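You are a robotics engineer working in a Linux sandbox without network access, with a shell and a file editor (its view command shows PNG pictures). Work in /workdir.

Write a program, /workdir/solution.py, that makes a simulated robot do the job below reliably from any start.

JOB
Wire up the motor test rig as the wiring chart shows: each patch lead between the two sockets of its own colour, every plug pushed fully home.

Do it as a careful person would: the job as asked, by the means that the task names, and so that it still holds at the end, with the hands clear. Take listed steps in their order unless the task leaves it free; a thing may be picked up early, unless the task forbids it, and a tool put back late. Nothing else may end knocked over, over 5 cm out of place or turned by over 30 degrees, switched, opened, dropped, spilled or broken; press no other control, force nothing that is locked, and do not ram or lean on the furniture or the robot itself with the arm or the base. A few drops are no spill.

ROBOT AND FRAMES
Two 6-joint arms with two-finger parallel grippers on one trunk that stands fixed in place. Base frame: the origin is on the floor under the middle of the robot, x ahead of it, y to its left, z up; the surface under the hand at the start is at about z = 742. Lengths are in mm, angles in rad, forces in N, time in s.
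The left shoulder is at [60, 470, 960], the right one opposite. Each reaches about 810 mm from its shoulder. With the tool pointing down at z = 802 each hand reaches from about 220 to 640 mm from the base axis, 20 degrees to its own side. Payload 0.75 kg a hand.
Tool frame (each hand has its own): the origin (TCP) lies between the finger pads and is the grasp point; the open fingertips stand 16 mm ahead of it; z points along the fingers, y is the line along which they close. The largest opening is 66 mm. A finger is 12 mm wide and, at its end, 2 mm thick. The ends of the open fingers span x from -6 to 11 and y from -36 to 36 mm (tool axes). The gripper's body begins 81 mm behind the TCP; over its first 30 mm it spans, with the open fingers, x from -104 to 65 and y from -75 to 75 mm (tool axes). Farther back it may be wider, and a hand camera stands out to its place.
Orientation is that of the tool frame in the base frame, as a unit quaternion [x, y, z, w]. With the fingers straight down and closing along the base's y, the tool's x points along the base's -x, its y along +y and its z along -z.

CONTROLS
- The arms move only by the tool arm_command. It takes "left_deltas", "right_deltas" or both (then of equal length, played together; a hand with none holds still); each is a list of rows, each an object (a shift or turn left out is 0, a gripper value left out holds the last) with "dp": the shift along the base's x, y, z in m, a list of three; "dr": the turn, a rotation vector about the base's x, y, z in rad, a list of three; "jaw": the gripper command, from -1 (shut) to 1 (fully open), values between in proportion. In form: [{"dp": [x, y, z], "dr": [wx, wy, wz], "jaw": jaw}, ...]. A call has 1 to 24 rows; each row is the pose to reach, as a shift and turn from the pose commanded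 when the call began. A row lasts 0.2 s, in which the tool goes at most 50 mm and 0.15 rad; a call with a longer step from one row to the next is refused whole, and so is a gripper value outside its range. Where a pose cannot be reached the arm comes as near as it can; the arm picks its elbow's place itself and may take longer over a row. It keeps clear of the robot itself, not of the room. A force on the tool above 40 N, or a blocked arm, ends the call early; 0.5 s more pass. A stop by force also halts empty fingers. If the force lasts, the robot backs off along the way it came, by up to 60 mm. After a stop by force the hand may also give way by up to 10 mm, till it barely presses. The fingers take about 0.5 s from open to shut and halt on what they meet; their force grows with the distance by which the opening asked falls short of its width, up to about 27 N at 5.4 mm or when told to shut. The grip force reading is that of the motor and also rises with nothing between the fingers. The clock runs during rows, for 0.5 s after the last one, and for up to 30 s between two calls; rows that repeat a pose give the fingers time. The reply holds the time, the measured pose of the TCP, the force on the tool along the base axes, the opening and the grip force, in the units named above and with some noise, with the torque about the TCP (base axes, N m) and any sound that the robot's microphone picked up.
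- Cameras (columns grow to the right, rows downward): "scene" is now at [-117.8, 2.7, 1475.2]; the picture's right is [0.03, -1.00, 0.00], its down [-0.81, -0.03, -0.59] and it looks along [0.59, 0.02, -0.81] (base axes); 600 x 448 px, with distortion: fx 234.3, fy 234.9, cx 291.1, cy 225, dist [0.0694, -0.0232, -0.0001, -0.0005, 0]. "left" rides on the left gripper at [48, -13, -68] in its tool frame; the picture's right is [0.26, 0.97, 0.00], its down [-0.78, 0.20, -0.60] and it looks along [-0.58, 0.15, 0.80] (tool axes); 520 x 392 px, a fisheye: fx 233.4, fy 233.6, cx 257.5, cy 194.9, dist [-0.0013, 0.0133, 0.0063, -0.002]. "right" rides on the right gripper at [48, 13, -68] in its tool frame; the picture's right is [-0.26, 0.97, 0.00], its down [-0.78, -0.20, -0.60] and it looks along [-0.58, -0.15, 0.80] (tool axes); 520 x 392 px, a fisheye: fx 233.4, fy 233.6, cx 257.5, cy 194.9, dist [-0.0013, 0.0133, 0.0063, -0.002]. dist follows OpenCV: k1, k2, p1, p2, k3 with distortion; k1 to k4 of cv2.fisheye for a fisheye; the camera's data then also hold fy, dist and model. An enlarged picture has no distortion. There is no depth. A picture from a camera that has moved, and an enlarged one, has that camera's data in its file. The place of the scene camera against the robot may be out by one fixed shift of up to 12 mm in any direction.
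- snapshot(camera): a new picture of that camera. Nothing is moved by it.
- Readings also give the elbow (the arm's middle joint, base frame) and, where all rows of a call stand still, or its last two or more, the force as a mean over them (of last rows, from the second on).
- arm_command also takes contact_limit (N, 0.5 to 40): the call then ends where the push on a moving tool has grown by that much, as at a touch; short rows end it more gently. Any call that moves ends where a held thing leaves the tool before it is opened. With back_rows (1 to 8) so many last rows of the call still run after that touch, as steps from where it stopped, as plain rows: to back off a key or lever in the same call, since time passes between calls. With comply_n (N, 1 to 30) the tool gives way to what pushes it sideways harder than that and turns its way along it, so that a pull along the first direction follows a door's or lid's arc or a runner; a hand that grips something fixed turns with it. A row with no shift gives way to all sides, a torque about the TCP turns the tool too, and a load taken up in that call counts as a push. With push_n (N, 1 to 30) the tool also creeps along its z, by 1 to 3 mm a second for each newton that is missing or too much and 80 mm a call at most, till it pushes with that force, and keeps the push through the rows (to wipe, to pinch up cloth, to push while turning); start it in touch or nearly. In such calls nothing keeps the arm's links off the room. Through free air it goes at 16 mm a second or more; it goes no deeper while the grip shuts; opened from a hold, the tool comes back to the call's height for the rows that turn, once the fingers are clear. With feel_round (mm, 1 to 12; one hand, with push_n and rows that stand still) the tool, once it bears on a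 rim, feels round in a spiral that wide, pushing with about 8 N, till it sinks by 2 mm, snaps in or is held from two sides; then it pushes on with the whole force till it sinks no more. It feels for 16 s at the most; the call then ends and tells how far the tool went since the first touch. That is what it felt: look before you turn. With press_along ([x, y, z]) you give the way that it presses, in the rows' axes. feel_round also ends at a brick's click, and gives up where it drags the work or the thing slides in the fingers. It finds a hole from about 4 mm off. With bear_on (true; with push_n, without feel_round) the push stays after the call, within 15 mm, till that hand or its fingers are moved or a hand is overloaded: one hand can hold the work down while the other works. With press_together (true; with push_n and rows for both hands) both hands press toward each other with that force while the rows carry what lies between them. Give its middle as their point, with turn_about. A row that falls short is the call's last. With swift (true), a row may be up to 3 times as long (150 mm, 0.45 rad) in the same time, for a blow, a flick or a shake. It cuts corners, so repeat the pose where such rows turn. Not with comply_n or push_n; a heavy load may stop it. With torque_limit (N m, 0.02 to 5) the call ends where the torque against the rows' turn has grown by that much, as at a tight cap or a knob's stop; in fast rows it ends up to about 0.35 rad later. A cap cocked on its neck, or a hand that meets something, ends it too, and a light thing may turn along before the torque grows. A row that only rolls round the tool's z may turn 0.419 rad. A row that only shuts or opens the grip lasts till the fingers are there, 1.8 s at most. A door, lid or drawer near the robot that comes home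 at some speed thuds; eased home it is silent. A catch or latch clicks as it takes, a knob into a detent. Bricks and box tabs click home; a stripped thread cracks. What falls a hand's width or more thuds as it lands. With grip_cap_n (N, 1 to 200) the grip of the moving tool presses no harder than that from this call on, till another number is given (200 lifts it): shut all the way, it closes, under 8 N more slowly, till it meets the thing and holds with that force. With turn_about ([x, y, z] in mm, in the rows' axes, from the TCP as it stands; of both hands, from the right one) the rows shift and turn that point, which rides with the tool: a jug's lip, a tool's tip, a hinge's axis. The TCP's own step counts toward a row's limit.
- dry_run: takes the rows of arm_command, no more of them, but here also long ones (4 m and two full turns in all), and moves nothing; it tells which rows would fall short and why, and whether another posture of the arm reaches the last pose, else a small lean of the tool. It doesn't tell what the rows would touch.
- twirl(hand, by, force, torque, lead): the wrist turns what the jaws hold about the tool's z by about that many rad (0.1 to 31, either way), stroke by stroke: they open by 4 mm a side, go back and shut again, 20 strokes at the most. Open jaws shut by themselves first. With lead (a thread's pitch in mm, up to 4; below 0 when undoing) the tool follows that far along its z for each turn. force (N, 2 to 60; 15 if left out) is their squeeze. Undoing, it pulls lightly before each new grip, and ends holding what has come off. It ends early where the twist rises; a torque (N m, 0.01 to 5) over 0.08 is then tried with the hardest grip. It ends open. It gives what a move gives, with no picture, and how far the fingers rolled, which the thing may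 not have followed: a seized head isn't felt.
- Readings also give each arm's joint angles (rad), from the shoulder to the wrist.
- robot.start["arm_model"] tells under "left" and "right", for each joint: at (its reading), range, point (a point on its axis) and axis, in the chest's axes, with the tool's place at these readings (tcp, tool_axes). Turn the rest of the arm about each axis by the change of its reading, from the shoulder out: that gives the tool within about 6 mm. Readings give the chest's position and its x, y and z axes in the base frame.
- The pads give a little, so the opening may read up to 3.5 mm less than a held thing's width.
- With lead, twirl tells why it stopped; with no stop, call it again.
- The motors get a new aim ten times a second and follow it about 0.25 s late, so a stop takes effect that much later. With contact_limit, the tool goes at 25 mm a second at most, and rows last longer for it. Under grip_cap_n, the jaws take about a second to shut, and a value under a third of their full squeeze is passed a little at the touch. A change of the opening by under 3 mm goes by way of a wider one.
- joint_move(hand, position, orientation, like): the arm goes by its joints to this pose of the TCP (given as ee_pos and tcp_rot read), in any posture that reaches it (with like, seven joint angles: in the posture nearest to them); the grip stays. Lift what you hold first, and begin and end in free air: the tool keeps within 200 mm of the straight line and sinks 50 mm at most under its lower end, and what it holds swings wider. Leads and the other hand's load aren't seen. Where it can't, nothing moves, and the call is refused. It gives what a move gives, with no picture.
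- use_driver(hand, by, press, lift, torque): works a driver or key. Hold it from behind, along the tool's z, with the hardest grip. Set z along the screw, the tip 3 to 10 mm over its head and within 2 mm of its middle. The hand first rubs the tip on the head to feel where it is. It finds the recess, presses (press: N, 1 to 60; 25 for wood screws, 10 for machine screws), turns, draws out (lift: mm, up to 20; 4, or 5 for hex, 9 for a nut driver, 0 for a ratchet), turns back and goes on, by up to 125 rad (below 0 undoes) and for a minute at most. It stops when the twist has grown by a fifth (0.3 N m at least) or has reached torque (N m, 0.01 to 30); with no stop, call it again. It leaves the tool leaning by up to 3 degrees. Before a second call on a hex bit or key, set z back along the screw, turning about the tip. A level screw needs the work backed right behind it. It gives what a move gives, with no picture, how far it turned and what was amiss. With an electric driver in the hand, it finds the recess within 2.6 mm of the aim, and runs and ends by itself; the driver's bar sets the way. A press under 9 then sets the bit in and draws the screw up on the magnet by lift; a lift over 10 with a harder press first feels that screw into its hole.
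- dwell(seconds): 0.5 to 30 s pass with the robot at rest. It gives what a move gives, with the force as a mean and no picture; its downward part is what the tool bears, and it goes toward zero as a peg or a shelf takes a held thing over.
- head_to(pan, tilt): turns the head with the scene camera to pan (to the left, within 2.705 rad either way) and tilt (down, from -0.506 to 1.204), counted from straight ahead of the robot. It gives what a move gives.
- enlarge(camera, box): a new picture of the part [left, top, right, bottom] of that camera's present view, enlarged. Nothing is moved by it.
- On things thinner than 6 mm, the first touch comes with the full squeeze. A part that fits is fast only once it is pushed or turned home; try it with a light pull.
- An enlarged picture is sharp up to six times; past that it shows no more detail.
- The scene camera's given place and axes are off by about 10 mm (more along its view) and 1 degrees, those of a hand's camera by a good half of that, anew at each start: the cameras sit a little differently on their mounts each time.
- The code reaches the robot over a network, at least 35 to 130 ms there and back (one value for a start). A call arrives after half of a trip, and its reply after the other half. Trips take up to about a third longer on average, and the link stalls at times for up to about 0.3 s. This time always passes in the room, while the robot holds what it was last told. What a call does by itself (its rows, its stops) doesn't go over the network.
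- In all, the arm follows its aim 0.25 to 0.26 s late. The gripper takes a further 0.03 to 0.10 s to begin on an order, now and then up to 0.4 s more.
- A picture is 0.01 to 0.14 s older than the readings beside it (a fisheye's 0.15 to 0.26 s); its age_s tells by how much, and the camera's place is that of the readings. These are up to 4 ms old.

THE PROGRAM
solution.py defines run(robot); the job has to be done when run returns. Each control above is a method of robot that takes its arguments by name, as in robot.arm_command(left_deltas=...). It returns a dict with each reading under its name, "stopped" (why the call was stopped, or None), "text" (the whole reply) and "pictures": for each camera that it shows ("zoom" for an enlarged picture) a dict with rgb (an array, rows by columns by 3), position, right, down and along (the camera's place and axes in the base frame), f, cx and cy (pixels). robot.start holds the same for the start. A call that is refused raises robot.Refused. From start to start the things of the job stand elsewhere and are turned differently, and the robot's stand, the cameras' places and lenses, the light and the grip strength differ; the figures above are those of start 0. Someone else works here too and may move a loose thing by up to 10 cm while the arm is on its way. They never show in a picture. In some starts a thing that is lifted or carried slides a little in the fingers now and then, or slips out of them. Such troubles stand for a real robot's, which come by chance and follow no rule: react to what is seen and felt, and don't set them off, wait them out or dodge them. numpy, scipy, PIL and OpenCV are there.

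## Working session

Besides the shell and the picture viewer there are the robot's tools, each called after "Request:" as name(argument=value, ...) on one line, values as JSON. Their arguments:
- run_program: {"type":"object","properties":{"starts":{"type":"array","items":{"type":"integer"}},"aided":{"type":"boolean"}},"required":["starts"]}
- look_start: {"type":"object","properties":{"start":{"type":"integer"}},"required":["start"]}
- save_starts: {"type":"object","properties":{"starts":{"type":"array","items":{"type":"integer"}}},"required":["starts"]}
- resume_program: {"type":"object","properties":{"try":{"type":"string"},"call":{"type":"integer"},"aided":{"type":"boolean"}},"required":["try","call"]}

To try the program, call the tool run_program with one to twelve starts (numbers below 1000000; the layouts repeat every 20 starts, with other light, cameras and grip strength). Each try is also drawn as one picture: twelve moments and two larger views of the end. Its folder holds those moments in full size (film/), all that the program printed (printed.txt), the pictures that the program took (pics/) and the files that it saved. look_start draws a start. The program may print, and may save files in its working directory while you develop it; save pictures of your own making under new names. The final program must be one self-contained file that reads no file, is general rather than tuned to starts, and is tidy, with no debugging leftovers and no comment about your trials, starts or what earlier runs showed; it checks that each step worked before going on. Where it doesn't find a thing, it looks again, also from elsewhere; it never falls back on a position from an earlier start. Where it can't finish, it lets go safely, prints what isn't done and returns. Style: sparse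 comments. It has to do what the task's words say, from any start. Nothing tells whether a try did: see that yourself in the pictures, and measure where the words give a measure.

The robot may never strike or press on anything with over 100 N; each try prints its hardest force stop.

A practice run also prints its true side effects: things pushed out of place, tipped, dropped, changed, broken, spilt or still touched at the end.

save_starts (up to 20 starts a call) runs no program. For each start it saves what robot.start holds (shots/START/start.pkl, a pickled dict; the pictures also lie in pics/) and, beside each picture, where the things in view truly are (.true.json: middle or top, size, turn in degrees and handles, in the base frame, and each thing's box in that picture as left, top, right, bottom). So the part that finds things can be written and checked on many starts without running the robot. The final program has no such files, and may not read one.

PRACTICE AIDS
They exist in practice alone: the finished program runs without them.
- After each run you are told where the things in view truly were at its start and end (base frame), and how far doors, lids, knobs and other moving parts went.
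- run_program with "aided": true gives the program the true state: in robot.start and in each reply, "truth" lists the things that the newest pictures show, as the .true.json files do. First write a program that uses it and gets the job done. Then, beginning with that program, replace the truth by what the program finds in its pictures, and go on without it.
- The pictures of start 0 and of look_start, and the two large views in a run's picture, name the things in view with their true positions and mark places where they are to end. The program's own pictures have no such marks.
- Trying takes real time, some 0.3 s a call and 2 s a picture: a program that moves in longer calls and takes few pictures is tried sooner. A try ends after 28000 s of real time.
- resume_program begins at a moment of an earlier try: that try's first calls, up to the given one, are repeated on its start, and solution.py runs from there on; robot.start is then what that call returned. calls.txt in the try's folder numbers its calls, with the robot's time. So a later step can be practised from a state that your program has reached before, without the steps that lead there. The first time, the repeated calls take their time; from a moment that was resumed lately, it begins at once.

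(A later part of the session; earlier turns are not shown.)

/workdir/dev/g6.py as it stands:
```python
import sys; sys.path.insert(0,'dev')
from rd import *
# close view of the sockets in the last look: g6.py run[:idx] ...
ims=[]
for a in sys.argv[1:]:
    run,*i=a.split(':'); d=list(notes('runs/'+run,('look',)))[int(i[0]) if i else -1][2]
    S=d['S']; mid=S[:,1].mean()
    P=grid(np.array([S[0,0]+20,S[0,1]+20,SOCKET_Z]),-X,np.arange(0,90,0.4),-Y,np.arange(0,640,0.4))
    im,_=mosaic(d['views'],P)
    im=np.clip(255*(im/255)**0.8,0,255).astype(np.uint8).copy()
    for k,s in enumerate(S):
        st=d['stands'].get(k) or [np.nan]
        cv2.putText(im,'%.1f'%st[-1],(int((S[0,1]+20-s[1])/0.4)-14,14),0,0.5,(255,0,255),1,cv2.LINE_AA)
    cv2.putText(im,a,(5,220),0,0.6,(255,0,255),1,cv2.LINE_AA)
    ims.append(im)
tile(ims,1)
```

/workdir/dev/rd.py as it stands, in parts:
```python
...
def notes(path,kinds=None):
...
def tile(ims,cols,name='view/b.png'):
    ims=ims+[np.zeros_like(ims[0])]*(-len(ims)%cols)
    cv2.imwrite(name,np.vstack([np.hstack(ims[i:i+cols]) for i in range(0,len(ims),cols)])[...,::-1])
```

Request:
run_program(starts=[128,148,168,188,208,146,166,127,129,130,131,132])

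```text
start 128: the program ran to its end; ended at 1030 s after 622 calls; force stops 1, the hardest at 40 N; side effects: none; picture: runs/035_start128/film.png
truly, at the start (base frame, mm): red patch lead middle [259.0, 1.0, 745.0]; red plug middle [355.0, 57.0, 748.0], turned -73.0 degrees; red plug middle [372.0, 26.0, 751.0], turned -67.0 degrees; black patch lead middle [434.0, 214.0, 744.0]; black plug middle [512.0, 296.0, 748.0], turned -52.0 degrees; black plug middle [539.0, 263.0, 748.0], turned -52.0 degrees; yellow patch lead middle [334.0, -136.0, 745.0]; yellow plug middle [445.0, -101.0, 748.0], turned -85.0 degrees; yellow plug middle [446.0, -142.0, 748.0], turned -82.0 degrees; green patch lead middle [323.0, 122.0, 744.0]; green plug middle [431.0, 158.0, 748.0], turned -82.0 degrees; green plug middle [437.0, 117.0, 748.0], turned -82.0 degrees; white patch lead middle [339.0, 25.0, 745.0]; white plug middle [451.0, 5.0, 748.0], turned -107.0 degrees; white plug middle [439.0, -27.0, 748.0], turned -112.0 degrees; blue patch lead middle [316.0, -286.0, 744.0]
truly, at the end (base frame, mm): red patch lead middle [436.0, 53.0, 771.0]; red plug middle [508.0, -30.0, 784.0], turned -90.0 degrees; red plug middle [508.0, 170.0, 784.0], turned -89.0 degrees; black patch lead middle [434.0, 24.0, 774.0]; black plug middle [508.0, 140.0, 784.0], turned -90.0 degrees; black plug middle [508.0, -60.0, 784.0], turned -91.0 degrees; yellow patch lead middle [446.0, -76.0, 780.0]; yellow plug middle [508.0, 55.0, 784.0], turned -90.0 degrees; yellow plug middle [508.0, -90.0, 784.0], turned -89.0 degrees; green patch lead middle [472.0, -42.0, 770.0]; green plug middle [508.0, -120.0, 784.0], turned -89.0 degrees; green plug middle [508.0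, 85.0, 784.0], turned -90.0 degrees; white patch lead middle [432.0, -23.0, 763.0]; white plug middle [508.0, 25.0, 784.0], turned -90.0 degrees; white plug middle [508.0, -150.0, 784.0], turned -91.0 degrees; blue patch lead middle [404.0, -268.0, 762.0]
All nine leads are plugged in.

start 148: the program ran to its end; ended at 1361 s after 771 calls; force stops 1, the hardest at 40 N; side effects: none; picture: runs/035_start148/film.png
truly, at the start (base frame, mm): red patch lead middle [259.0, 1.0, 745.0]; red plug middle [355.0, 57.0, 748.0], turned -73.0 degrees; red plug middle [372.0, 26.0, 751.0], turned -67.0 degrees; black patch lead middle [434.0, 214.0, 744.0]; black plug middle [512.0, 296.0, 748.0], turned -52.0 degrees; black plug middle [539.0, 263.0, 748.0], turned -52.0 degrees; yellow patch lead middle [334.0, -136.0, 745.0]; yellow plug middle [445.0, -101.0, 748.0], turned -85.0 degrees; yellow plug middle [446.0, -142.0, 748.0], turned -82.0 degrees; green patch lead middle [323.0, 122.0, 744.0]; green plug middle [431.0, 158.0, 748.0], turned -82.0 degrees; green plug middle [437.0, 117.0, 748.0], turned -82.0 degrees; white patch lead middle [339.0, 25.0, 745.0]; white plug middle [451.0, 5.0, 748.0], turned -107.0 degrees; white plug middle [439.0, -27.0, 748.0], turned -112.0 degrees; blue patch lead middle [316.0, -286.0, 744.0]
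truly, at the end (base frame, mm): red patch lead middle [444.0, 34.0, 774.0]; red plug middle [508.0, -30.0, 784.0], turned -90.0 degrees; red plug middle [508.0, 170.0, 784.0], turned -89.0 degrees; black patch lead middle [451.0, 6.0, 773.0]; black plug middle [508.0, 140.0, 784.0], turned -90.0 degrees; black plug middle [508.0, -60.0, 784.0], turned -90.0 degrees; yellow patch lead middle [438.0, -70.0, 776.0]; yellow plug middle [508.0, 55.0, 784.0], turned -89.0 degrees; yellow plug middle [508.0, -90.0, 784.0], turned -90.0 degrees; green patch lead middle [473.0, -43.0, 774.0]; green plug middle [508.0, -120.0, 784.0], turned -90.0 degrees; green plug middle [508.0, 85.0, 784.0], turned -90.0 degrees; white patch lead middle [423.0, -37.0, 764.0]; white plug middle [508.0, 25.0, 784.0], turned -91.0 degrees; white plug middle [508.0, -150.0, 784.0], turned -91.0 degrees; blue patch lead middle [404.0, -268.0, 762.0]
All nine leads are plugged in.

start 168: the program ran to its end; ended at 1406 s after 862 calls; force stops 0; side effects: none; picture: runs/035_start168/film.png
truly, at the start (base frame, mm): red patch lead middle [259.0, 1.0, 745.0]; red plug middle [355.0, 57.0, 748.0], turned -73.0 degrees; red plug middle [372.0, 26.0, 751.0], turned -67.0 degrees; black patch lead middle [434.0, 214.0, 744.0]; black plug middle [512.0, 296.0, 748.0], turned -52.0 degrees; black plug middle [539.0, 263.0, 748.0], turned -52.0 degrees; yellow patch lead middle [334.0, -136.0, 745.0]; yellow plug middle [445.0, -101.0, 748.0], turned -85.0 degrees; yellow plug middle [446.0, -142.0, 748.0], turned -82.0 degrees; green patch lead middle [323.0, 122.0, 744.0]; green plug middle [431.0, 158.0, 748.0], turned -82.0 degrees; green plug middle [437.0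, 117.0, 748.0], turned -82.0 degrees; white patch lead middle [339.0, 25.0, 745.0]; white plug middle [451.0, 5.0, 748.0], turned -107.0 degrees; white plug middle [439.0, -27.0, 748.0], turned -112.0 degrees; blue patch lead middle [316.0, -286.0, 744.0]
truly, at the end (base frame, mm): red patch lead middle [439.0, 58.0, 768.0]; red plug middle [508.0, -30.0, 784.0], turned -91.0 degrees; red plug middle [508.0, 170.0, 784.0], turned -89.0 degrees; black patch lead middle [486.0, 6.0, 794.0]; black plug middle [508.0, 140.0, 784.0], turned -90.0 degrees; black plug middle [508.0, -60.0, 784.0], turned -89.0 degrees; yellow patch lead middle [425.0, -48.0, 779.0]; yellow plug middle [508.0, -90.0, 784.0], turned -89.0 degrees; yellow plug middle [508.0, 55.0, 784.0], turned 86.0 degrees; green patch lead middle [474.0, -43.0, 770.0]; green plug middle [508.0, -120.0, 784.0], turned -90.0 degrees; green plug middle [508.0, 85.0, 784.0], turned -90.0 degrees; white patch lead middle [433.0, -22.0, 762.0]; white plug middle [508.0, 25.0, 784.0], turned -90.0 degrees; white plug middle [508.0, -150.0, 784.0], turned -91.0 degrees; blue patch lead middle [404.0, -271.0, 762.0]
All nine leads are plugged in.

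start 188: the program ran to its end; ended at 1157 s after 699 calls; force stops 0; side effects: none; picture: runs/035_start188/film.png
truly, at the start (base frame, mm): red patch lead middle [259.0, 1.0, 745.0]; red plug middle [355.0, 57.0, 748.0], turned -73.0 degrees; red plug middle [372.0, 26.0, 751.0], turned -67.0 degrees; black patch lead middle [434.0, 214.0, 744.0]; black plug middle [512.0, 296.0, 748.0], turned -52.0 degrees; black plug middle [539.0, 263.0, 748.0], turned -52.0 degrees; yellow patch lead middle [334.0, -136.0, 745.0]; yellow plug middle [445.0, -101.0, 748.0], turned -85.0 degrees; yellow plug middle [446.0, -142.0, 748.0], turned -82.0 degrees; green patch lead middle [323.0, 122.0, 744.0]; green plug middle [431.0, 158.0, 748.0], turned -82.0 degrees; green plug middle [437.0, 117.0, 748.0], turned -82.0 degrees; white patch lead middle [339.0, 25.0, 745.0]; white plug middle [451.0, 5.0, 748.0], turned -107.0 degrees; white plug middle [439.0, -27.0, 748.0], turned -112.0 degrees; blue patch lead middle [316.0, -286.0, 744.0]
truly, at the end (base frame, mm): red patch lead middle [453.0, 76.0, 770.0]; red plug middle [508.0, 170.0, 784.0], turned -89.0 degrees; red plug middle [508.0, -30.0, 784.0], turned -90.0 degrees; black patch lead middle [446.0, 21.0, 773.0]; black plug middle [508.0, 140.0, 784.0], turned -90.0 degrees; black plug middle [508.0, -60.0, 784.0], turned -91.0 degrees; yellow patch lead middle [445.0, -72.0, 780.0]; yellow plug middle [508.0, 54.0, 784.0], turned -88.0 degrees; yellow plug middle [508.0, -90.0, 784.0], turned -90.0 degrees; green patch lead middle [451.0, -47.0, 769.0]; green plug middle [508.0, -120.0, 784.0], turned -90.0 degrees; green plug middle [508.0, 85.0, 784.0], turned -90.0 degrees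; white patch lead middle [408.0, -68.0, 759.0]; white plug middle [508.0, 25.0, 784.0], turned -90.0 degrees; white plug middle [508.0, -150.0, 784.0], turned -90.0 degrees; blue patch lead middle [404.0, -268.0, 762.0]
All nine leads are plugged in.

start 208: the program ran to its end; ended at 2028 s after 1028 calls; force stops 1, the hardest at 49 N; side effects: none; picture: runs/035_start208/film.png
truly, at the start (base frame, mm): red patch lead middle [259.0, 1.0, 745.0]; red plug middle [355.0, 57.0, 748.0], turned -73.0 degrees; red plug middle [372.0, 26.0, 751.0], turned -67.0 degrees; black patch lead middle [434.0, 214.0, 744.0]; black plug middle [512.0, 296.0, 748.0], turned -52.0 degrees; black plug middle [539.0, 263.0, 748.0], turned -52.0 degrees; yellow patch lead middle [334.0, -136.0, 745.0]; yellow plug middle [445.0, -101.0, 748.0], turned -85.0 degrees; yellow plug middle [446.0, -142.0, 748.0], turned -82.0 degrees; green patch lead middle [323.0, 122.0, 744.0]; green plug middle [431.0, 158.0, 748.0], turned -82.0 degrees; green plug middle [437.0, 117.0, 748.0], turned -82.0 degrees; white patch lead middle [339.0, 25.0, 745.0]; white plug middle [451.0, 5.0, 748.0], turned -107.0 degrees; white plug middle [439.0, -27.0, 748.0], turned -112.0 degrees; blue patch lead middle [316.0, -286.0, 744.0]
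truly, at the end (base frame, mm): red patch lead middle [415.0, 72.0, 758.0]; red plug middle [508.0, 170.0, 784.0], turned -90.0 degrees; red plug middle [508.0, -30.0, 784.0], turned -91.0 degrees; black patch lead middle [430.0, 49.0, 768.0]; black plug middle [508.0, 140.0, 784.0], turned -90.0 degrees; black plug middle [508.0, -60.0, 784.0], turned -91.0 degrees; yellow patch lead middle [256.0, -75.0, 747.0]; yellow plug middle [337.0, 1.0, 748.0], turned -70.0 degrees; yellow plug middle [379.0, -59.0, 748.0], turned -71.0 degrees; green patch lead middle [360.0, 147.0, 759.0]; green plug middle [349.0, -29.0, 752.0], turned 177.0 degrees; green plug middle [327.0, 305.0, 748.0], turned -46.0 degrees; white patch lead middle [362.0, 94.0, 751.0]; white plug middle [309.0, 239.0, 748.0], turned -29.0 degrees; white plug middle [400.0, -25.0, 748.0], turned 152.0 degrees; blue patch lead middle [231.0, -219.0, 744.0]
Not done: the green lead is not plugged in; the yellow lead is not plugged in; the orange lead is not plugged in; the blue lead is not plugged in; the purple lead is not plugged in; the brown lead is not plugged in; the white lead is not plugged in

start 146: the program ran to its end; ended at 1274 s after 766 calls; force stops 0; side effects: none; picture: runs/035_start146/film.png
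truly, at the start (base frame, mm): red patch lead middle [279.0, 122.0, 744.0]; red plug middle [392.0, 104.0, 748.0], turned -110.0 degrees; red plug middle [378.0, 64.0, 748.0], turned -110.0 degrees; black patch lead middle [441.0, 284.0, 744.0]; black plug middle [546.0, 329.0, 748.0], turned -77.0 degrees; black plug middle [555.0, 288.0, 748.0], turned -77.0 degrees; yellow patch lead middle [338.0, -139.0, 745.0]; yellow plug middle [426.0, -67.0, 748.0], turned -65.0 degrees; yellow plug middle [448.0, -103.0, 748.0], turned -61.0 degrees; green patch lead middle [350.0, 234.0, 744.0]; green plug middle [458.0, 195.0, 748.0], turned -120.0 degrees; green plug middle [436.0, 159.0, 748.0], turned -120.0 degrees; white patch lead middle [356.0, -16.0, 744.0]; white plug middle [465.0, 19.0, 748.0], turned -83.0 degrees; white plug middle [471.0, -23.0, 748.0], turned -83.0 degrees; blue patch lead middle [292.0, -203.0, 746.0]
truly, at the end (base frame, mm): red patch lead middle [410.0, 122.0, 765.0]; red plug middle [508.0, 220.0, 784.0], turned -90.0 degrees; red plug middle [508.0, 20.0, 784.0], turned -90.0 degrees; black patch lead middle [442.0, 76.0, 774.0]; black plug middle [508.0, 190.0, 784.0], turned -90.0 degrees; black plug middle [508.0, -9.0, 784.0], turned -91.0 degrees; yellow patch lead middle [418.0, 48.0, 777.0]; yellow plug middle [508.0, -40.0, 784.0], turned -90.0 degrees; yellow plug middle [508.0, 105.0, 784.0], turned -90.0 degrees; green patch lead middle [430.0, 33.0, 765.0]; green plug middle [508.0, -69.0, 784.0], turned -91.0 degrees; green plug middle [508.0, 135.0, 784.0], turned -90.0 degrees; white patch lead middle [407.0, -11.0, 762.0]; white plug middle [508.0, 75.0, 784.0], turned -90.0 degrees; white plug middle [508.0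, -100.0, 784.0], turned -90.0 degrees; blue patch lead middle [403.0, -222.0, 764.0]
All nine leads are plugged in.

start 166: the program ran to its end; ended at 1206 s after 696 calls; force stops 0; side effects: none; picture: runs/035_start166/film.png
truly, at the start (base frame, mm): red patch lead middle [279.0, 121.0, 744.0]; red plug middle [392.0, 104.0, 748.0], turned -110.0 degrees; red plug middle [378.0, 64.0, 748.0], turned -110.0 degrees; black patch lead middle [441.0, 283.0, 744.0]; black plug middle [546.0, 329.0, 748.0], turned -77.0 degrees; black plug middle [555.0, 288.0, 748.0], turned -77.0 degrees; yellow patch lead middle [338.0, -139.0, 745.0]; yellow plug middle [426.0, -67.0, 748.0], turned -65.0 degrees; yellow plug middle [448.0, -103.0, 748.0], turned -61.0 degrees; green patch lead middle [350.0, 234.0, 744.0]; green plug middle [458.0, 195.0, 748.0], turned -121.0 degrees; green plug middle [436.0, 158.0, 748.0], turned -121.0 degrees; white patch lead middle [356.0, -16.0, 744.0]; white plug middle [465.0, 19.0, 748.0], turned -83.0 degrees; white plug middle [471.0, -23.0, 748.0], turned -83.0 degrees; blue patch lead middle [292.0, -203.0, 746.0]
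truly, at the end (base frame, mm): red patch lead middle [410.0, 121.0, 764.0]; red plug middle [508.0, 220.0, 784.0], turned -90.0 degrees; red plug middle [508.0, 20.0, 784.0], turned -91.0 degrees; black patch lead middle [436.0, 76.0, 773.0]; black plug middle [508.0, 190.0, 784.0], turned -90.0 degrees; black plug middle [508.0, -10.0, 784.0], turned -91.0 degrees; yellow patch lead middle [442.0, -10.0, 778.0]; yellow plug middle [508.0, -40.0, 784.0], turned -89.0 degrees; yellow plug middle [508.0, 105.0, 784.0], turned -89.0 degrees; green patch lead middle [429.0, 32.0, 766.0]; green plug middle [508.0, -70.0, 784.0], turned -91.0 degrees; green plug middle [508.0, 135.0, 784.0], turned -90.0 degrees; white patch lead middle [408.0, -15.0, 760.0]; white plug middle [508.0, 75.0, 784.0], turned -90.0 degrees; white plug middle [508.0, -100.0, 784.0], turned -90.0 degrees; blue patch lead middle [441.0, -165.0, 776.0]
All nine leads are plugged in.

start 127: the program ran to its end; ended at 926 s after 548 calls; force stops 0; side effects: none; picture: runs/035_start127/film.png
truly, at the start (base frame, mm): red patch lead middle [347.0, 153.0, 744.0]; red plug middle [461.0, 160.0, 748.0], turned -97.0 degrees; red plug middle [456.0, 119.0, 748.0], turned -97.0 degrees; black patch lead middle [366.0, 286.0, 744.0]; black plug middle [454.0, 357.0, 748.0], turned -67.0 degrees; black plug middle [476.0, 320.0, 748.0], turned -61.0 degrees; yellow patch lead middle [294.0, -7.0, 744.0]; yellow plug middle [408.0, 4.0, 748.0], turned -95.0 degrees; yellow plug middle [404.0, -38.0, 748.0], turned -95.0 degrees; green patch lead middle [295.0, 254.0, 745.0]; green plug middle [407.0, 248.0, 748.0], turned -104.0 degrees; green plug middle [400.0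, 205.0, 748.0], turned -105.0 degrees; white patch lead middle [307.0, 62.0, 744.0]; white plug middle [419.0, 88.0, 748.0], turned -87.0 degrees; white plug middle [421.0, 46.0, 748.0], turned -87.0 degrees; blue patch lead middle [288.0, -235.0, 744.0]
truly, at the end (base frame, mm): red patch lead middle [411.0, 170.0, 763.0]; red plug middle [508.0, 270.0, 784.0], turned -90.0 degrees; red plug middle [508.0, 70.0, 784.0], turned -90.0 degrees; black patch lead middle [427.0, 141.0, 768.0]; black plug middle [508.0, 40.0, 784.0], turned -91.0 degrees; black plug middle [508.0, 240.0, 784.0], turned -90.0 degrees; yellow patch lead middle [403.0, 83.0, 763.0]; yellow plug middle [508.0, 155.0, 784.0], turned -90.0 degrees; yellow plug middle [508.0, 10.0, 784.0], turned -91.0 degrees; green patch lead middle [426.0, 82.0, 774.0]; green plug middle [508.0, -20.0, 784.0], turned -91.0 degrees; green plug middle [508.0, 185.0, 784.0], turned -90.0 degrees; white patch lead middle [406.0, 43.0, 769.0]; white plug middle [508.0, 125.0, 784.0], turned -90.0 degrees; white plug middle [508.0, -50.0, 784.0], turned -89.0 degrees; blue patch lead middle [403.0, -168.0, 763.0]
All nine leads are plugged in.

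start 129: the program ran to its end; ended at 1056 s after 601 calls; force stops 0; side effects: none; picture: runs/035_start129/film.png
truly, at the start (base frame, mm): red patch lead middle [275.0, 76.0, 744.0]; red plug middle [390.0, 74.0, 748.0], turned -102.0 degrees; red plug middle [381.0, 33.0, 748.0], turned -101.0 degrees; black patch lead middle [334.0, 246.0, 744.0]; black plug middle [448.0, 241.0, 748.0], turned -103.0 degrees; black plug middle [439.0, 200.0, 748.0], turned -103.0 degrees; yellow patch lead middle [289.0, -167.0, 744.0]; yellow plug middle [389.0, -111.0, 748.0], turned -71.0 degrees; yellow plug middle [402.0, -150.0, 748.0], turned -71.0 degrees; green patch lead middle [257.0, 135.0, 744.0]; green plug middle [370.0, 152.0, 748.0], turned -92.0 degrees; green plug middle [369.0, 110.0, 748.0], turned -92.0 degrees; white patch lead middle [361.0, 3.0, 744.0]; white plug middle [474.0, 22.0, 748.0], turned -91.0 degrees; white plug middle [473.0, -20.0, 748.0], turned -91.0 degrees; blue patch lead middle [339.0, -276.0, 745.0]
truly, at the end (base frame, mm): red patch lead middle [411.0, 71.0, 763.0]; red plug middle [508.0, 170.0, 784.0], turned -90.0 degrees; red plug middle [508.0, -30.0, 784.0], turned -91.0 degrees; black patch lead middle [428.0, 39.0, 767.0]; black plug middle [508.0, -60.0, 784.0], turned -89.0 degrees; black plug middle [508.0, 140.0, 784.0], turned -90.0 degrees; yellow patch lead middle [411.0, -21.0, 773.0]; yellow plug middle [508.0, -90.0, 784.0], turned -90.0 degrees; yellow plug middle [508.0, 55.0, 784.0], turned -90.0 degrees; green patch lead middle [424.0, -15.0, 772.0]; green plug middle [508.0, -120.0, 784.0], turned -90.0 degrees; green plug middle [508.0, 85.0, 784.0], turned -90.0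 degrees; white patch lead middle [408.0, -64.0, 762.0]; white plug middle [508.0, 25.0, 784.0], turned -89.0 degrees; white plug middle [508.0, -150.0, 784.0], turned -90.0 degrees; blue patch lead middle [403.0, -268.0, 764.0]
All nine leads are plugged in.

start 130: the program ran to its end; ended at 1024 s after 627 calls; force stops 0; side effects: none; picture: runs/035_start130/film.png
truly, at the start (base frame, mm): red patch lead middle [344.0, 176.0, 744.0]; red plug middle [456.0, 201.0, 748.0], turned -88.0 degrees; red plug middle [457.0, 159.0, 748.0], turned -88.0 degrees; black patch lead middle [464.0, 397.0, 744.0]; black plug middle [572.0, 433.0, 748.0], turned -82.0 degrees; black plug middle [578.0, 391.0, 748.0], turned -82.0 degrees; yellow patch lead middle [353.0, -4.0, 744.0]; yellow plug middle [459.0, 36.0, 748.0], turned -80.0 degrees; yellow plug middle [467.0, -5.0, 748.0], turned -80.0 degrees; green patch lead middle [281.0, 339.0, 744.0]; green plug middle [392.0, 310.0, 748.0], turned -115.0 degrees; green plug middle [374.0, 272.0, 748.0], turned -115.0 degrees; white patch lead middle [355.0, 113.0, 744.0]; white plug middle [470.0, 116.0, 748.0], turned -99.0 degrees; white plug middle [463.0, 75.0, 748.0], turned -99.0 degrees; blue patch lead middle [322.0, -182.0, 744.0]
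truly, at the end (base frame, mm): red patch lead middle [412.0, 221.0, 762.0]; red plug middle [508.0, 320.0, 784.0], turned -90.0 degrees; red plug middle [508.0, 120.0, 784.0], turned -90.0 degrees; black patch lead middle [429.0, 182.0, 776.0]; black plug middle [508.0, 290.0, 784.0], turned -90.0 degrees; black plug middle [508.0, 90.0, 784.0], turned -91.0 degrees; yellow patch lead middle [403.0, 133.0, 764.0]; yellow plug middle [508.0, 205.0, 784.0], turned -90.0 degrees; yellow plug middle [508.0, 60.0, 784.0], turned -90.0 degrees; green patch lead middle [425.0, 130.0, 774.0]; green plug middle [508.0, 30.0, 784.0], turned -91.0 degrees; green plug middle [508.0, 235.0, 784.0], turned -90.0 degrees; white patch lead middle [406.0, 87.0, 766.0]; white plug middle [508.0, 175.0, 784.0], turned -90.0 degrees; white plug middle [508.0, 0.0, 784.0], turned -91.0 degrees; blue patch lead middle [403.0, -117.0, 764.0]
All nine leads are plugged in.

start 131: the program ran to its end; ended at 896 s after 539 calls; force stops 0; side effects: none; picture: runs/035_start131/film.png
truly, at the start (base frame, mm): red patch lead middle [301.0, 225.0, 744.0]; red plug middle [415.0, 211.0, 748.0], turned -108.0 degrees; red plug middle [402.0, 171.0, 748.0], turned -108.0 degrees; black patch lead middle [284.0, 435.0, 744.0]; black plug middle [397.0, 420.0, 748.0], turned -108.0 degrees; black plug middle [384.0, 380.0, 748.0], turned -108.0 degrees; yellow patch lead middle [319.0, 25.0, 744.0]; yellow plug middle [430.0, 53.0, 748.0], turned -87.0 degrees; yellow plug middle [433.0, 11.0, 748.0], turned -87.0 degrees; green patch lead middle [325.0, 315.0, 744.0]; green plug middle [439.0, 306.0, 748.0], turned -105.0 degrees; green plug middle [429.0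, 265.0, 748.0], turned -105.0 degrees; white patch lead middle [331.0, 107.0, 744.0]; white plug middle [443.0, 128.0, 748.0], turned -90.0 degrees; white plug middle [443.0, 86.0, 748.0], turned -90.0 degrees; blue patch lead middle [312.0, -144.0, 744.0]
truly, at the end (base frame, mm): red patch lead middle [410.0, 221.0, 765.0]; red plug middle [508.0, 320.0, 784.0], turned -90.0 degrees; red plug middle [508.0, 120.0, 784.0], turned -91.0 degrees; black patch lead middle [428.0, 190.0, 768.0]; black plug middle [508.0, 90.0, 784.0], turned -91.0 degrees; black plug middle [508.0, 290.0, 784.0], turned -90.0 degrees; yellow patch lead middle [403.0, 131.0, 766.0]; yellow plug middle [508.0, 205.0, 784.0], turned -90.0 degrees; yellow plug middle [508.0, 60.0, 784.0], turned -90.0 degrees; green patch lead middle [429.0, 132.0, 768.0]; green plug middle [508.0, 30.0, 784.0], turned -91.0 degrees; green plug middle [508.0, 235.0, 784.0], turned -90.0 degrees; white patch lead middle [406.0, 88.0, 764.0]; white plug middle [508.0, 175.0, 784.0], turned -90.0 degrees; white plug middle [508.0, 0.0, 784.0], turned -91.0 degrees; blue patch lead middle [403.0, -117.0, 764.0]
All nine leads are plugged in.

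start 132: the program ran to its end; ended at 904 s after 541 calls; force stops 0; side effects: none; picture: runs/035_start132/film.png
truly, at the start (base frame, mm): red patch lead middle [363.0, 201.0, 744.0]; red plug middle [475.0, 223.0, 748.0], turned -90.0 degrees; red plug middle [475.0, 180.0, 748.0], turned -90.0 degrees; black patch lead middle [408.0, 462.0, 744.0]; black plug middle [521.0, 449.0, 748.0], turned -107.0 degrees; black plug middle [509.0, 409.0, 748.0], turned -107.0 degrees; yellow patch lead middle [341.0, 0.0, 744.0]; yellow plug middle [449.0, 38.0, 748.0], turned -81.0 degrees; yellow plug middle [455.0, -3.0, 748.0], turned -81.0 degrees; green patch lead middle [362.0, 347.0, 744.0]; green plug middle [476.0, 354.0, 748.0], turned -97.0 degrees; green plug middle [471.0, 312.0, 748.0], turned -97.0 degrees; white patch lead middle [303.0, 66.0, 744.0]; white plug middle [405.0, 120.0, 748.0], turned -73.0 degrees; white plug middle [417.0, 79.0, 748.0], turned -73.0 degrees; blue patch lead middle [279.0, -130.0, 746.0]
truly, at the end (base frame, mm): red patch lead middle [411.0, 220.0, 763.0]; red plug middle [508.0, 320.0, 784.0], turned -90.0 degrees; red plug middle [508.0, 120.0, 784.0], turned -90.0 degrees; black patch lead middle [427.0, 190.0, 767.0]; black plug middle [508.0, 90.0, 784.0], turned -91.0 degrees; black plug middle [508.0, 290.0, 784.0], turned -90.0 degrees; yellow patch lead middle [405.0, 119.0, 765.0]; yellow plug middle [508.0, 205.0, 784.0], turned -90.0 degrees; yellow plug middle [508.0, 60.0, 784.0], turned -90.0 degrees; green patch lead middle [418.0, 136.0, 773.0]; green plug middle [508.0, 31.0, 784.0], turned -91.0 degrees; green plug middle [508.0, 235.0, 784.0], turned -90.0 degrees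; white patch lead middle [406.0, 89.0, 766.0]; white plug middle [508.0, 175.0, 784.0], turned -90.0 degrees; white plug middle [508.0, 0.0, 784.0], turned -91.0 degrees; blue patch lead middle [408.0, -139.0, 767.0]
All nine leads are plugged in.
```

```bash
cd /workdir && python3 dev/g6.py 035_start{128,148,168,188,146,166} && cp view/b.png view/c.png; python3 dev/f2.py runs/035_start208 | cut -c1-200 | head -120
```

```text
runs/035_start208 71 steps, 4 clean
   57.6 == tug yellow 0 [ 359. -103.] [-120. 50.] right 22 plug [476. -94.] [HELD BACK [ -4.88 -2.42 -11.92] Tr] tz10.1
   88.2 == tug yellow 0 [ 375. -101.] [-120. 50.] right 22 plug [476. -94.] [HELD BACK [ -4.29 -2.74 -12.57] Tr] tz10.8
   117.6 == tug yellow 0 [ 391. -100.] [-120. 50.] right 22 plug [476. -94.] [HELD BACK [ -4.4 -1.86 -12.62] Tru] tz10.8
   187.0 white R9 t30 c0.4 (509 -37 -4) hv0.23 h17
   201.9 white R9 t30 c2.9 (509 -37 -4) hv0.21 h6
   217.4 == tug white 4 [456. -31.] [-120. -50.] right 30 plug [509. -37.] [HELD BACK [ -0.94 -5.9 -12.89] Tru] tz11.2
   240.8 white R9 t30 c3.4 (514 -39 -14) hv0.20
   255.8 == tug white 0 [470. -28.] [-120. -50.] left 30 plug [514. -39.] tz-0.3 [tug grip 1.6 tip z 0.1] [tugged 1.6 [-120.23 -48.55 5.39] []
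   288.4 blue R10 t38 c0.8 (462 -273 -7) hv0.91 h5 tz6.7 |0.86 [HELD BACK [ 8.38 -2.67 4.09] True] [lost at entry 9.8] [put down (array([ 330. , -250.47])]
   330.2 yellow R7 t30 c0.7 (476 -94 8) hv0.70 h16 tz14.8 dr0.88 x+8 z-4 p-6 |0.93 NOSOCK d3(2 -0) |0.88 NOSOCK d5(-1 -1) |0.86 NOSOCK d6(-1 -0) |0.88 NOSOCK STOP:slip d42(-4 -1) [CAME OUT 7 0]
   412.3 yellow R7 t22 c1.3 (479 -138 16) hv0.38 h27
   426.8 orange R15 t15 c1.2 (414 -216 -25) hv0.00
   440.7 yellow R7 t30 c1.4 (516 -76 4) hv0.37 h8
   455.9 orange R12 t22 c1.4 (424 -197 -42) hv0.26 h7
   470.3 == tug yellow 4 [ 427. -149.] [-92. 38.] right 30 plug [ 479. -138.] [HELD BACK [-3.93 -2.81 -9.57] True] tz8.0
   489.3 yellow R7 t30 c1.0 (491 -142 5) hv0.96 h11 tz8.0 |0.76 NOSOCK d5(-2 -1) |0.81 NOSOCK d6(-0 -1) |0.81 NOSOCK d7(-0 -2) |0.77 NOSOCK STOP:blocked d8(0 -2) dr0.91 x-2 z+1 p-5 |0.73 NOSOCK STOP:b
   585.8 == tug yellow 1 [356. -89.] [-120. -50.] right 22 plug [503. -72.] tz2.8 [tug grip 0.0 tip z 2.7] [tugged 0.0 [2.05 0.74 2.71] [0.44 ]
   620.9 == tug yellow 1 [371. -84.] [-120. -50.] right 15 plug [503. -72.] [HELD BACK [ -2.44 -0.72 -10.1 ] Tr] tz4.2 [tug grip 0.0 tip z 3.3] [tugged 0.0 [2.48 0.74 3.3 ] [1.63 ]
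   655.2 == tug yellow 1 [386. -80.] [-120. -50.] right 15 plug [503. -72.] [HELD BACK [-1.86 1.04 -9.41] True] tz3.7 [tug grip 0.0 tip z 3.2] [tugged 0.0 [ 0.74 -1.28 3.21] [2.3]
   689.6 yellow R7 t30 c0.9 (522 -92 2) hv0.44 h9
   743.4 green L8 t30 c10.8 (465 168 28) hv0.93 tz-0.3 [no seat] [put down (array([365. , 109.53]), ]
   773.1 green R8 t30 c0.8 (370 122 48) hv0.18 h8
   789.9 green R8 t30 c3.3 (370 122 48) hv0.14 h26
   806.6 == tug green 5 [341. 87.] [-65. -27.] left 30 plug [370. 122.] tz-1.0 [tug grip 2.0 tip z -0.9] [tugged 2.0 [-63.93 -28.43 5.2 ] [ ]
   840.2 == tug red 1 [299. 19.] [-50. 120.] left 30 plug [417. 80.] tz-1.2 [tug grip 1.6 tip z -1.1] [tugged 1.2 [-49.96 119.15 5.85] [ ]
   878.1 == tug red 1 [253. 135.] [-27. 65.] left 30 plug [429. 71.] tz-1.3 [tug grip 1.6 tip z -1.3] [tugged 1.6 [-27.45 64.9 6.19] [ 1.]
   952.9 == tug black 4 [500. 182.] [-130. 0.] left 30 plug [527. 228.] tz-0.3 [tug grip 1.6 tip z -0.3] [tugged 1.6 [-127.9 4.46 4.09] [ 2.]
   984.4 black L6 t30 c3.2 (404 253 87) hv0.80 tz-0.8 dr0.92 x+3 z-0 p-4 STOP:slip [lost 0.0]
   1011.3 black L6 t30 c3.0 (443 247 68) hv0.83 tz-0.5 |0.94 d5(1 2) |0.97 d-0(-2 2) |0.94 OK16 [no tug red 1] [no tug red 1]
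   1076.1 red L0 t38 c1.5 (344 138 -32)
   1125.7 == tug red 1 [362. 192.] [-49. 49.] left 30 plug [395. 88.] tz-0.3 [tug grip 1.6 tip z -0.3] [tugged 1.6 [-48.1 50.05 5.59] [ 2.]
   1156.5 red L5 t30 c4.7 (343 128 -96) hv0.90 tz-0.9 dr0.88 x+5 z+0 p-1 |0.93 d3(-4 -2) |0.86 STOP:blocked OK19
   1213.2 purple R13 t30 c1.1 (424 -373 -26) hv0.23
   1224.7 purple R17 t15 c1.3 (406 -408 -32) hv0.84 h10 tz6.7 dr0.81 x-1 z-0 p-8 |0.86 NOSOCK [HELD BACK [8.24 0.09 5.28] False] [lost at entry 9.8] [put down (array([ 330. , -350.47])]
   1261.1 == tug purple 4 [ 358. -306.] [-100. 0.] right 30 plug [ 412. -336.] tz2.5 [tug grip 1.2 tip z 2.2] [tugged 1.2 [-103.81 -1.18 4.68] [ ]
   1297.6 == tug orange 4 [ 315. -154.] [-37. 15.] right 30 plug [ 414. -216.] [HELD BACK [ -3.57 3.03 -12.76] Tru] tz5.4 [tug grip 0.0 tip z 4.9] [tugged 0.0 [ 4.36 -3.22 4.88] [-0.]
   1325.7 orange R15 t15 c2.7 (414 -216 -29) hv0.00
   1336.7 == tug orange 0 [ 380. -155.] [-70. 0.] right 30 plug [ 433. -200.] [HELD BACK [-7.22 4.04 -8.36] True] tz6.6
   1361.4 == tug orange 0 [ 391. -165.] [-70. 0.] right 30 plug [ 431. -200.] [HELD BACK [ -2.41 2.09 -12.43] Tru] tz5.2 [tug grip 0.0 tip z 5.0] [tugged 0.0 [ 1.06 -0.91 5. ] [-0.2]
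   1389.9 blue R10 t30 c0.5 (363 -259 -30) hv0.30 h23
   1401.8 == tug blue 4 [ 256. -221.] [-28. 28.] right 30 plug [ 354. -270.] tz2.6 [tug grip 0.0 tip z 2.7] [tugged 0.0 [-0.26 0.89 2.68] [-0.6]
   1430.8 blue R14 t22 c1.1 (353 -270 -29) hv0.00
   1441.6 brown R16 t15 c1.8 (433 -480 32) hv0.33
   1452.2 brown R16 t15 c2.0 (456 -515 32) hv0.18
   1462.4 == tug brown 4 [ 386. -504.] [-40. 0.] right 30 plug [ 433. -480.] STOP:force tz4.0 [tug grip 5.9 tip z 4.3] [tugged 5.9 [-2.31 -0.65 4.28] [-1.]
   1482.2 brown R16 t15 c3.3 (435 -480 27) hv0.18
   1492.3 purple R13 t22 c1.3 (307 -346 -27) hv0.89 tz2.3 GAP15.6 [search white 415.98753782176266 -8]
   1528.2 white R9 t15 c2.5 (431 -74 -64) hv0.35 h15 [search white 415.98753782176266 -8]
   1550.0 == tug white 7 [389. -31.] [-100. 0.] right 30 plug [432. -74.] [HELD BACK [ -4.64 4.32 -11.31] Tru] tz9.5
   1569.7 == tug yellow 1 [370. -78.] [-120. 50.] right 15 plug [502. -71.] [HELD BACK [-1.78 -0.14 -9.24] True] tz3.7 [tug grip 0.0 tip z 3.2] [tugged 0.0 [1.54 0.06 3.24] [1.71 ] [search white 415.9
   1614.5 white R9 t15 c4.0 (432 -75 -64) hv0.34 h9 [search white 415.98753782176266 -8]
   1636.4 white R9 t15 c5.5 (431 -74 -64) hv0.33 h10 [search white 415.98753782176266 -8]
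   1658.2 == tug white 10 [383. -14.] [-92. 92.] right 30 plug [432. -73.] [HELD BACK [ -6.52 1.19 -11.85] Tru] tz10.1 [search white 416.5579634454938 -84]
   1688.7 white R9 t15 c7.0 (432 -75 -64) hv0.30 h9 [search white 415.98753782176266 -8]
   1710.4 == again 4 0 0.32400207150352195 left tz34.5 [put down (array([330. , 309.53]), ]
   1741.1 == tug white 0 [434. 2.] [-120. 50.] right 30 plug [437. -44.] [HELD BACK [ -7.72 2.29 -12.91] Tru] tz11.2 [no tug white 0]
   1761.9 == tug yellow 1 [381. -41.] [-130. 0.] right 8 plug [495. -23.] [HELD BACK [ -1.24 -0.62 -13.32] Tr] tz5.5 [tug grip 0.0 tip z 3.8] [tugged 0.0 [0.03 0.59 3.82] [1.64 ]
   1798.1 == tug yellow 1 [394. -34.] [-130. 0.] right 8 plug [494. -22.] [HELD BACK [ -1.35 -1.42 -14.22] Tr] tz6.1 [tug grip 0.0 tip z 6.9] [tugged 0.0 [-0.53 3.01 6.87] [-1.3]
   1832.2 yellow R7 t30 c3.7 (494 -20 5) hv0.22 h15
   1845.6 == tug yellow 1 [366. -50.] [-130. 0.] left 30 plug [494. -20.] tz-0.3 [tug grip 2.3 tip z 0.2] [tugged 2.3 [-128.96 -3.88 5.11] [ ] [no tug green 1]
   1882.0 green L8 t30 c13.2 (497 183 17) hv0.79 tz2.4 dr0.87 x+9 z-3 p+0 [no seat] [put down (array([ 400. , -130.47])]
   1913.6 green R8 t30 c0.7 (398 -121 -83) hv0.32
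   1931.8 green R8 t15 c2.6 (398 -121 -83) hv0.22
   1948.2 == tug green 9 [430. -30.] [-37. 15.] right 22 plug [ 398. -121.] [HELD BACK [ -2.17 -1.22 -13.2 ] Tr] tz11.6
   1967.5 green R8 t22 c3.7 (401 -116 -86) hv0.26
   1985.3 green R8 t15 c5.5 (401 -116 -87) hv0.22 h8
   2002.2 == again 2 0 0.0 left tz36.1 [put down (array([365. , 309.53]), ] [CAP]
```

View /workdir/view/c.png

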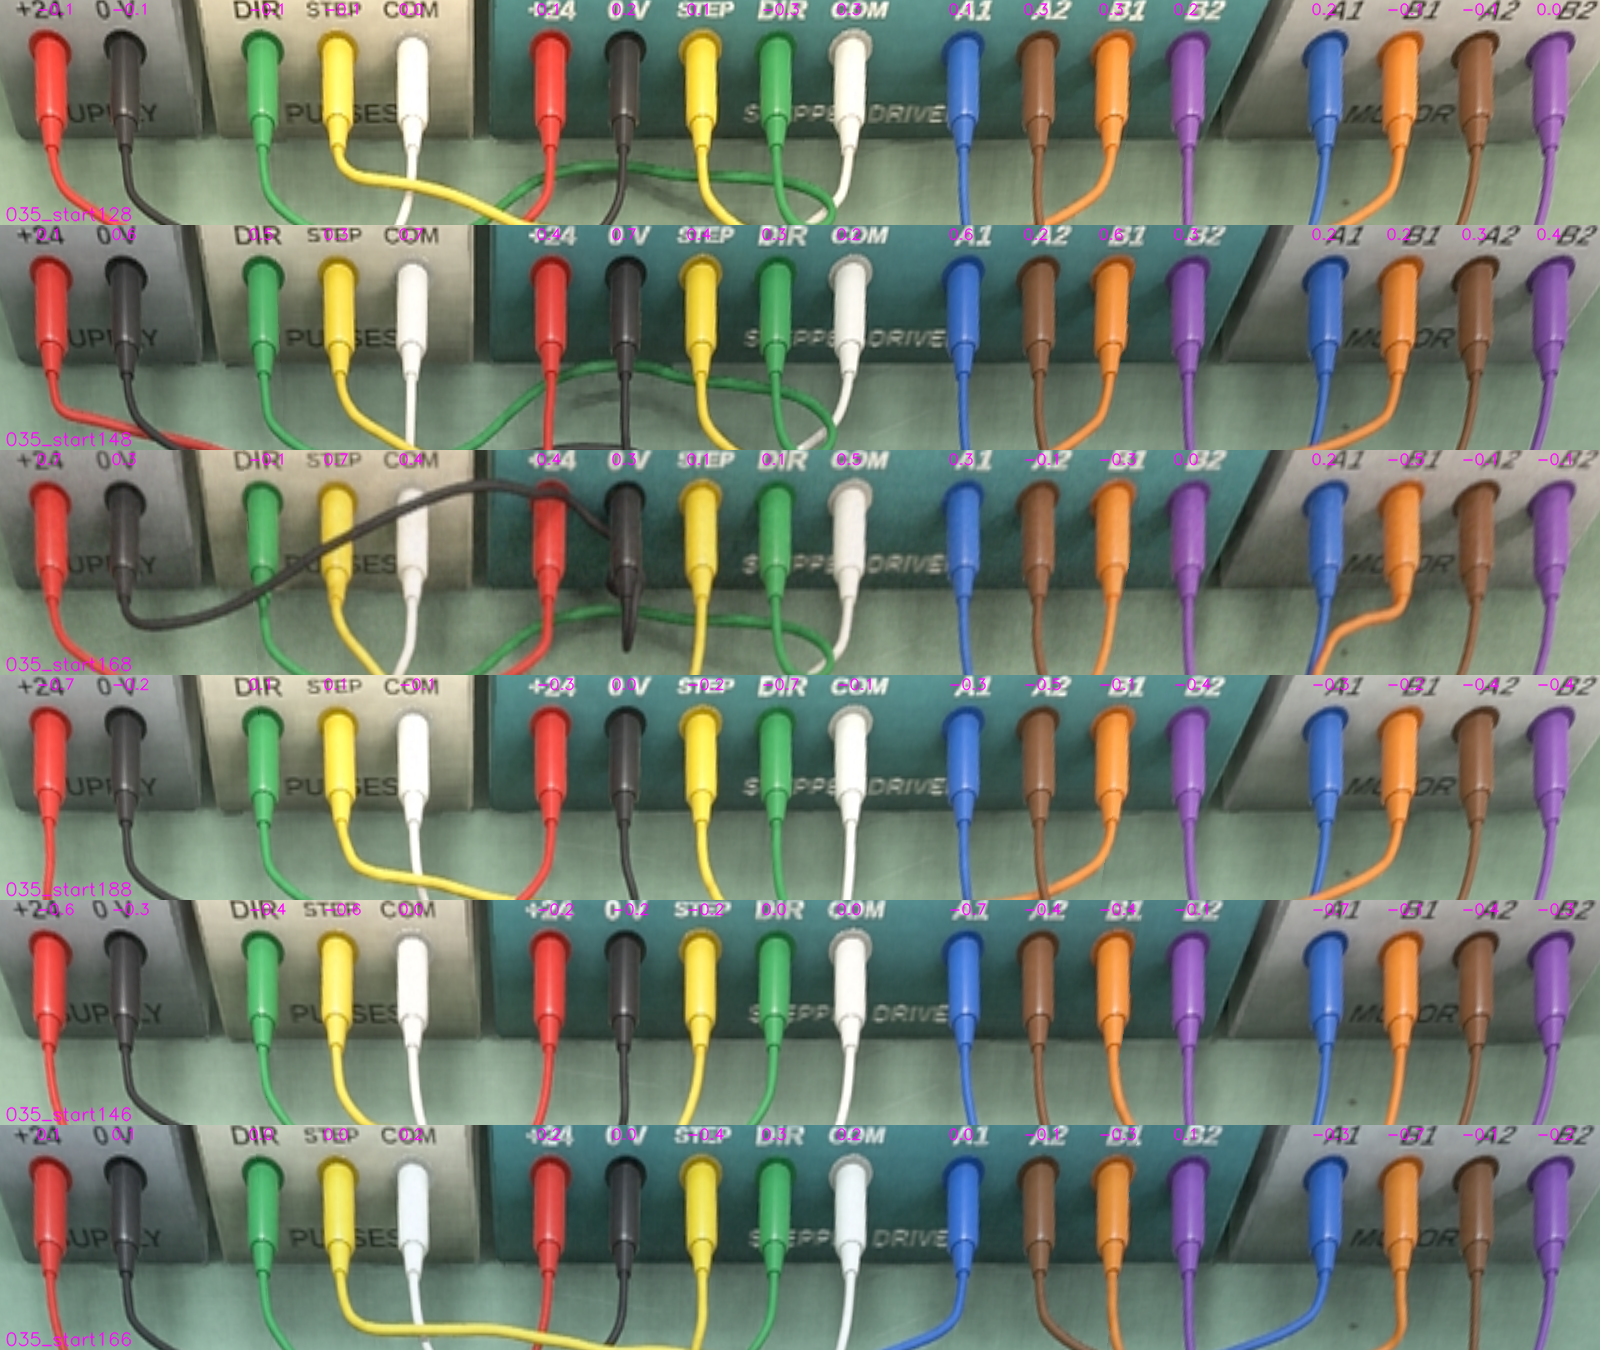

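```bash
cd /workdir && head -22 runs/035_start208/log.txt | cut -c1-240; echo; grep -h " res " runs/03[235]*/log.txt | cut -c1-210 | awk '{print}' | sort -k3,3n | head -20; python3 - <<'E'
import sys; sys.path.insert(0,'dev')
from rd import *
ims=[]
for k,t,d in notes('runs/035_start208',('station','tips')):
    if d['hand']=='right':
        im=cv2.resize(d['view'].rgb,(520,392))[::-1,::-1].copy(); cv2.putText(im,'%s %.0f'%(k,t),(5,385),0,0.6,(255,0,255),1); ims.append(im)
tile(ims,3)
E
```

```text
   5.9 rig [554.41 177.03 784.  ]
  11.0 left mount [-4.38  2.95 -5.83] 260
  14.9 left station 6 [  0.   -29.66 -30.  ] [ 0.89  0.43  1.85 -1.2   0.5   1.67]
  18.0 left station 10 [ 0.   -0.82  0.8 ] [ 1.18  0.72  1.36 -0.86  1.15  1.87]
  21.4 left station 9 [ 0.    0.52 -1.56] [ 1.    0.69  1.41 -0.73  0.61  1.2 ]
  24.2 left station 5 [ 0.   -0.02  0.23] [ 0.87  0.57  1.63 -0.63  0.47  1.02]
  27.7 left station 5 [ 0.    0.98 -0.02] [ 0.87  0.59  1.55 -0.62  0.87  1.54]
  27.7 left 36 res 0.3 0.6 b [34.59  6.04 -1.98] dq [-0.09  0.36 -0.73 -0.03  1.65 -0.14] fl [ 0.06  0.04 -0.05 -0.24] m [-3.85  3.64 -5.97] [ 0.53 -0.38 -0.37]
  35.2 right mount [-1.98 -1.52  0.69] 260
  39.9 right station 7 [  0.   -10.35 -13.54] [ 0.64  0.22  2.21 -1.7   0.31  2.03]
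  43.3 right station 8 [  0.   -15.51 -19.84] [ 1.08  0.68  1.43 -0.89  1.03  1.87]
  46.5 right station 0  [ 0.96  0.67  1.51 -0.74  0.57  1.25]
  50.0 right station 0  [ 0.57  0.42  1.89 -0.17  0.46  0.37]
  53.9 right station 2 [ 0.   -0.68  1.52] [ 0.26  0.33  2.09 -0.69  0.41  1.17]
  53.9 right 21 res 1.2 6.0 b [-0.61 42.37  0.47] dq [-4.8  -2.14  0.08 -0.17 -3.49 -5.66] fl [-0.6   0.22  0.47  0.24] m [-3.33 -1.22  0.31] [0.23 0.85 0.02]
  57.6 stands  proud []
  57.6 order ['white', 'yellow', 'green', 'red', 'black', 'blue', 'purple', 'orange', 'brown']
  57.6 == tug yellow 0 [ 359. -103.] [-120.   50.] right 22 plug [476. -94.]
  74.3   settle [ 0.93  0.31 -1.38]
  76.4 HELD BACK [ -4.88  -2.42 -11.92] True
  76.4 down miss [ 4.98  1.83 10.14] tip z 10.1 [ 2.6 -0.6 19.8]
  88.2 stands  proud []

  53.9 right 21 res 1.2 6.0 b [-0.61 42.37  0.47] dq [-4.8  -2.14  0.08 -0.17 -3.49 -5.66] fl [-0.6   0.22  0.47  0.24] m [-3.33 -1.22  0.31] [0.23 0.85 0.02]
  27.7 left 36 res 0.3 0.6 b [34.59  6.04 -1.98] dq [-0.09  0.36 -0.73 -0.03  1.65 -0.14] fl [ 0.06  0.04 -0.05 -0.24] m [-3.85  3.64 -5.97] [ 0.53 -0.38 -0.37]
  27.6 left 37 res 0.3 0.7 b [ 10.01 -11.25  -2.18] dq [-0.09  0.45 -1.01  0.26  1.45 -0.22] fl [ 0.15 -0.33  0.12 -0.52] m [-6.47  4.94 -0.06] [ 0.24 -0.36 -0.34]
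  28.8 left 37 res 0.2 0.6 b [20.22  7.15 -0.81] dq [ 0.17  0.46 -0.69  0.19  1.47 -0.1 ] fl [ 0.29 -0.4  -0.13 -0.73] m [-8.44 -0.73  4.83] [ 0.06 -0.23  0.03]
  31.7 left 37 res 0.3 0.7 b [-3.16  9.34 -2.32] dq [-0.46  0.11 -0.68  1.92 -0.36  2.8 ] fl [ 0.02  0.03 -0.24 -0.33] m [-6.19  7.95  2.74] [ 0.14 -0.28 -0.08]
  28.9 left 38 res 0.4 1.0 b [-0.76  7.11 -2.07] dq [-1.22 -0.04 -0.74  3.28  0.68  0.18] fl [ 0.02 -0.38 -0.14 -0.6 ] m [-6.13  0.74  5.59] [ 0.56 -0.5  -0.39]
  26.7 left 39 res 0.6 1.5 b [-8.73 14.09 -2.52] dq [-0.09 -0.2  -0.92  0.36  1.54 -0.36] fl [-0.14 -0.29 -0.02 -0.55] m [ -4.15   2.7  -15.04] [ 0.21 -0.35 -0.31]
  51.1 right 39 res 0.3 1.3 b [23.73 12.24 -1.11] dq [ 0.36 -0.01 -1.24 -1.84  0.65  0.65] fl [-0.18 -0.83  0.39 -0.26] m [-10.1    5.17   3.34] [ 0.44 -0.44  0.18]
  26.6 left 40 res 0.3 0.7 b [14.03 -0.77 -2.38] dq [-0.14  0.02 -0.93  0.32  1.51 -0.28] fl [ 0.04 -0.38 -0.   -0.65] m [ 2.17  4.45 -7.82] [ 0.51 -0.17 -0.41]
  26.6 left 40 res 0.3 1.0 b [-17.85  -1.48  -1.33] dq [ 0.34 -0.1  -0.04  0.37  1.61  0.33] fl [ 0.06  0.08 -0.19 -0.99] m [-4.14 -2.27  0.41] [ 0.16 -0.11 -0.44]
  26.4 left 41 res 0.4 1.0 b [ 17.76 -29.73  -2.31] dq [-0.01 -0.27 -0.91  0.53  1.3  -0.06] fl [ 0.01 -0.84  0.49 -0.81] m [ 0.02 -6.42 -0.73] [ 0.25 -0.89  0.14]
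  29.9 left 41 res 0.3 1.4 b [14.71  2.52  0.55] dq [-0.66 -0.95  0.87  2.23  0.94 -3.6 ] fl [-0.21 -0.46 -0.67 -0.03] m [-6.11  3.78  3.79] [-0.5  -0.01  0.22]
  33.2 left 41 res 0.4 1.0 b [ 34.96 -15.17  -1.77] dq [-0.84 -0.15 -0.29  3.41  0.44  0.05] fl [ 0.17 -0.37 -0.06 -0.78] m [ 6.23  0.66 -7.7 ] [-0.06 -0.27  0.24]
  28.3 left 42 res 0.4 1.5 b [14.64  6.74 -2.8 ] dq [ 0.88  0.01 -0.43 -2.39  2.82 -2.38] fl [-0.1  -0.04 -0.19 -0.06] m [-0.04 -2.14 -2.78] [-0.16 -0.68  0.33]
  32.5 left 42 res 0.3 0.9 b [ 4.71 -7.18 -2.19] dq [-0.39  0.19 -1.19  2.28 -0.39  2.34] fl [ 0.06 -0.51 -0.03 -0.86] m [-10.41  -0.8   15.78] [ 0.08  0.04 -0.04]
  27.3 left 43 res 0.4 1.3 b [-11.5   -7.17  -0.96] dq [ 0.25 -0.24 -0.72  0.06 -1.32 -3.88] fl [-0.06 -0.53  0.22 -1.  ] m [-3.24 -0.75  8.52] [ 0.02  0.07 -0.22]
  28.1 left 43 res 0.3 1.3 b [15.89 -9.68 -1.29] dq [ 0.12  0.29 -1.15  0.55  1.49 -0.1 ] fl [ 0.18 -0.7   0.05 -1.02] m [ 1.01 -5.64  0.74] [-0.32 -0.26  0.44]
  28.9 left 43 res 0.4 1.1 b [ 4.85  9.42 -1.83] dq [-0.53  0.1  -1.26  1.89  0.15  0.24] fl [ 0.08 -1.08 -0.06 -0.52] m [-2.84  3.1  -3.65] [-0.03  0.33 -0.16]
  31.3 left 43 res 0.3 0.9 b [-6.25  7.57 -1.24] dq [-0.94 -0.28 -0.48  3.36  0.52  0.55] fl [ 0.04 -0.55  0.11 -0.59] m [-1.09  0.78 -0.53] [ 0.28 -0.59 -0.39]
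  59.6 right 43 res 0.2 1.0 b [17.06  9.04  0.23] dq [ 0.97 -0.51  0.43 -2.24 -1.92  1.85] fl [-0.34  0.07 -0.31 -0.38] m [-10.06  -0.49   4.84] [-0.04 -0.23  0.56]
```

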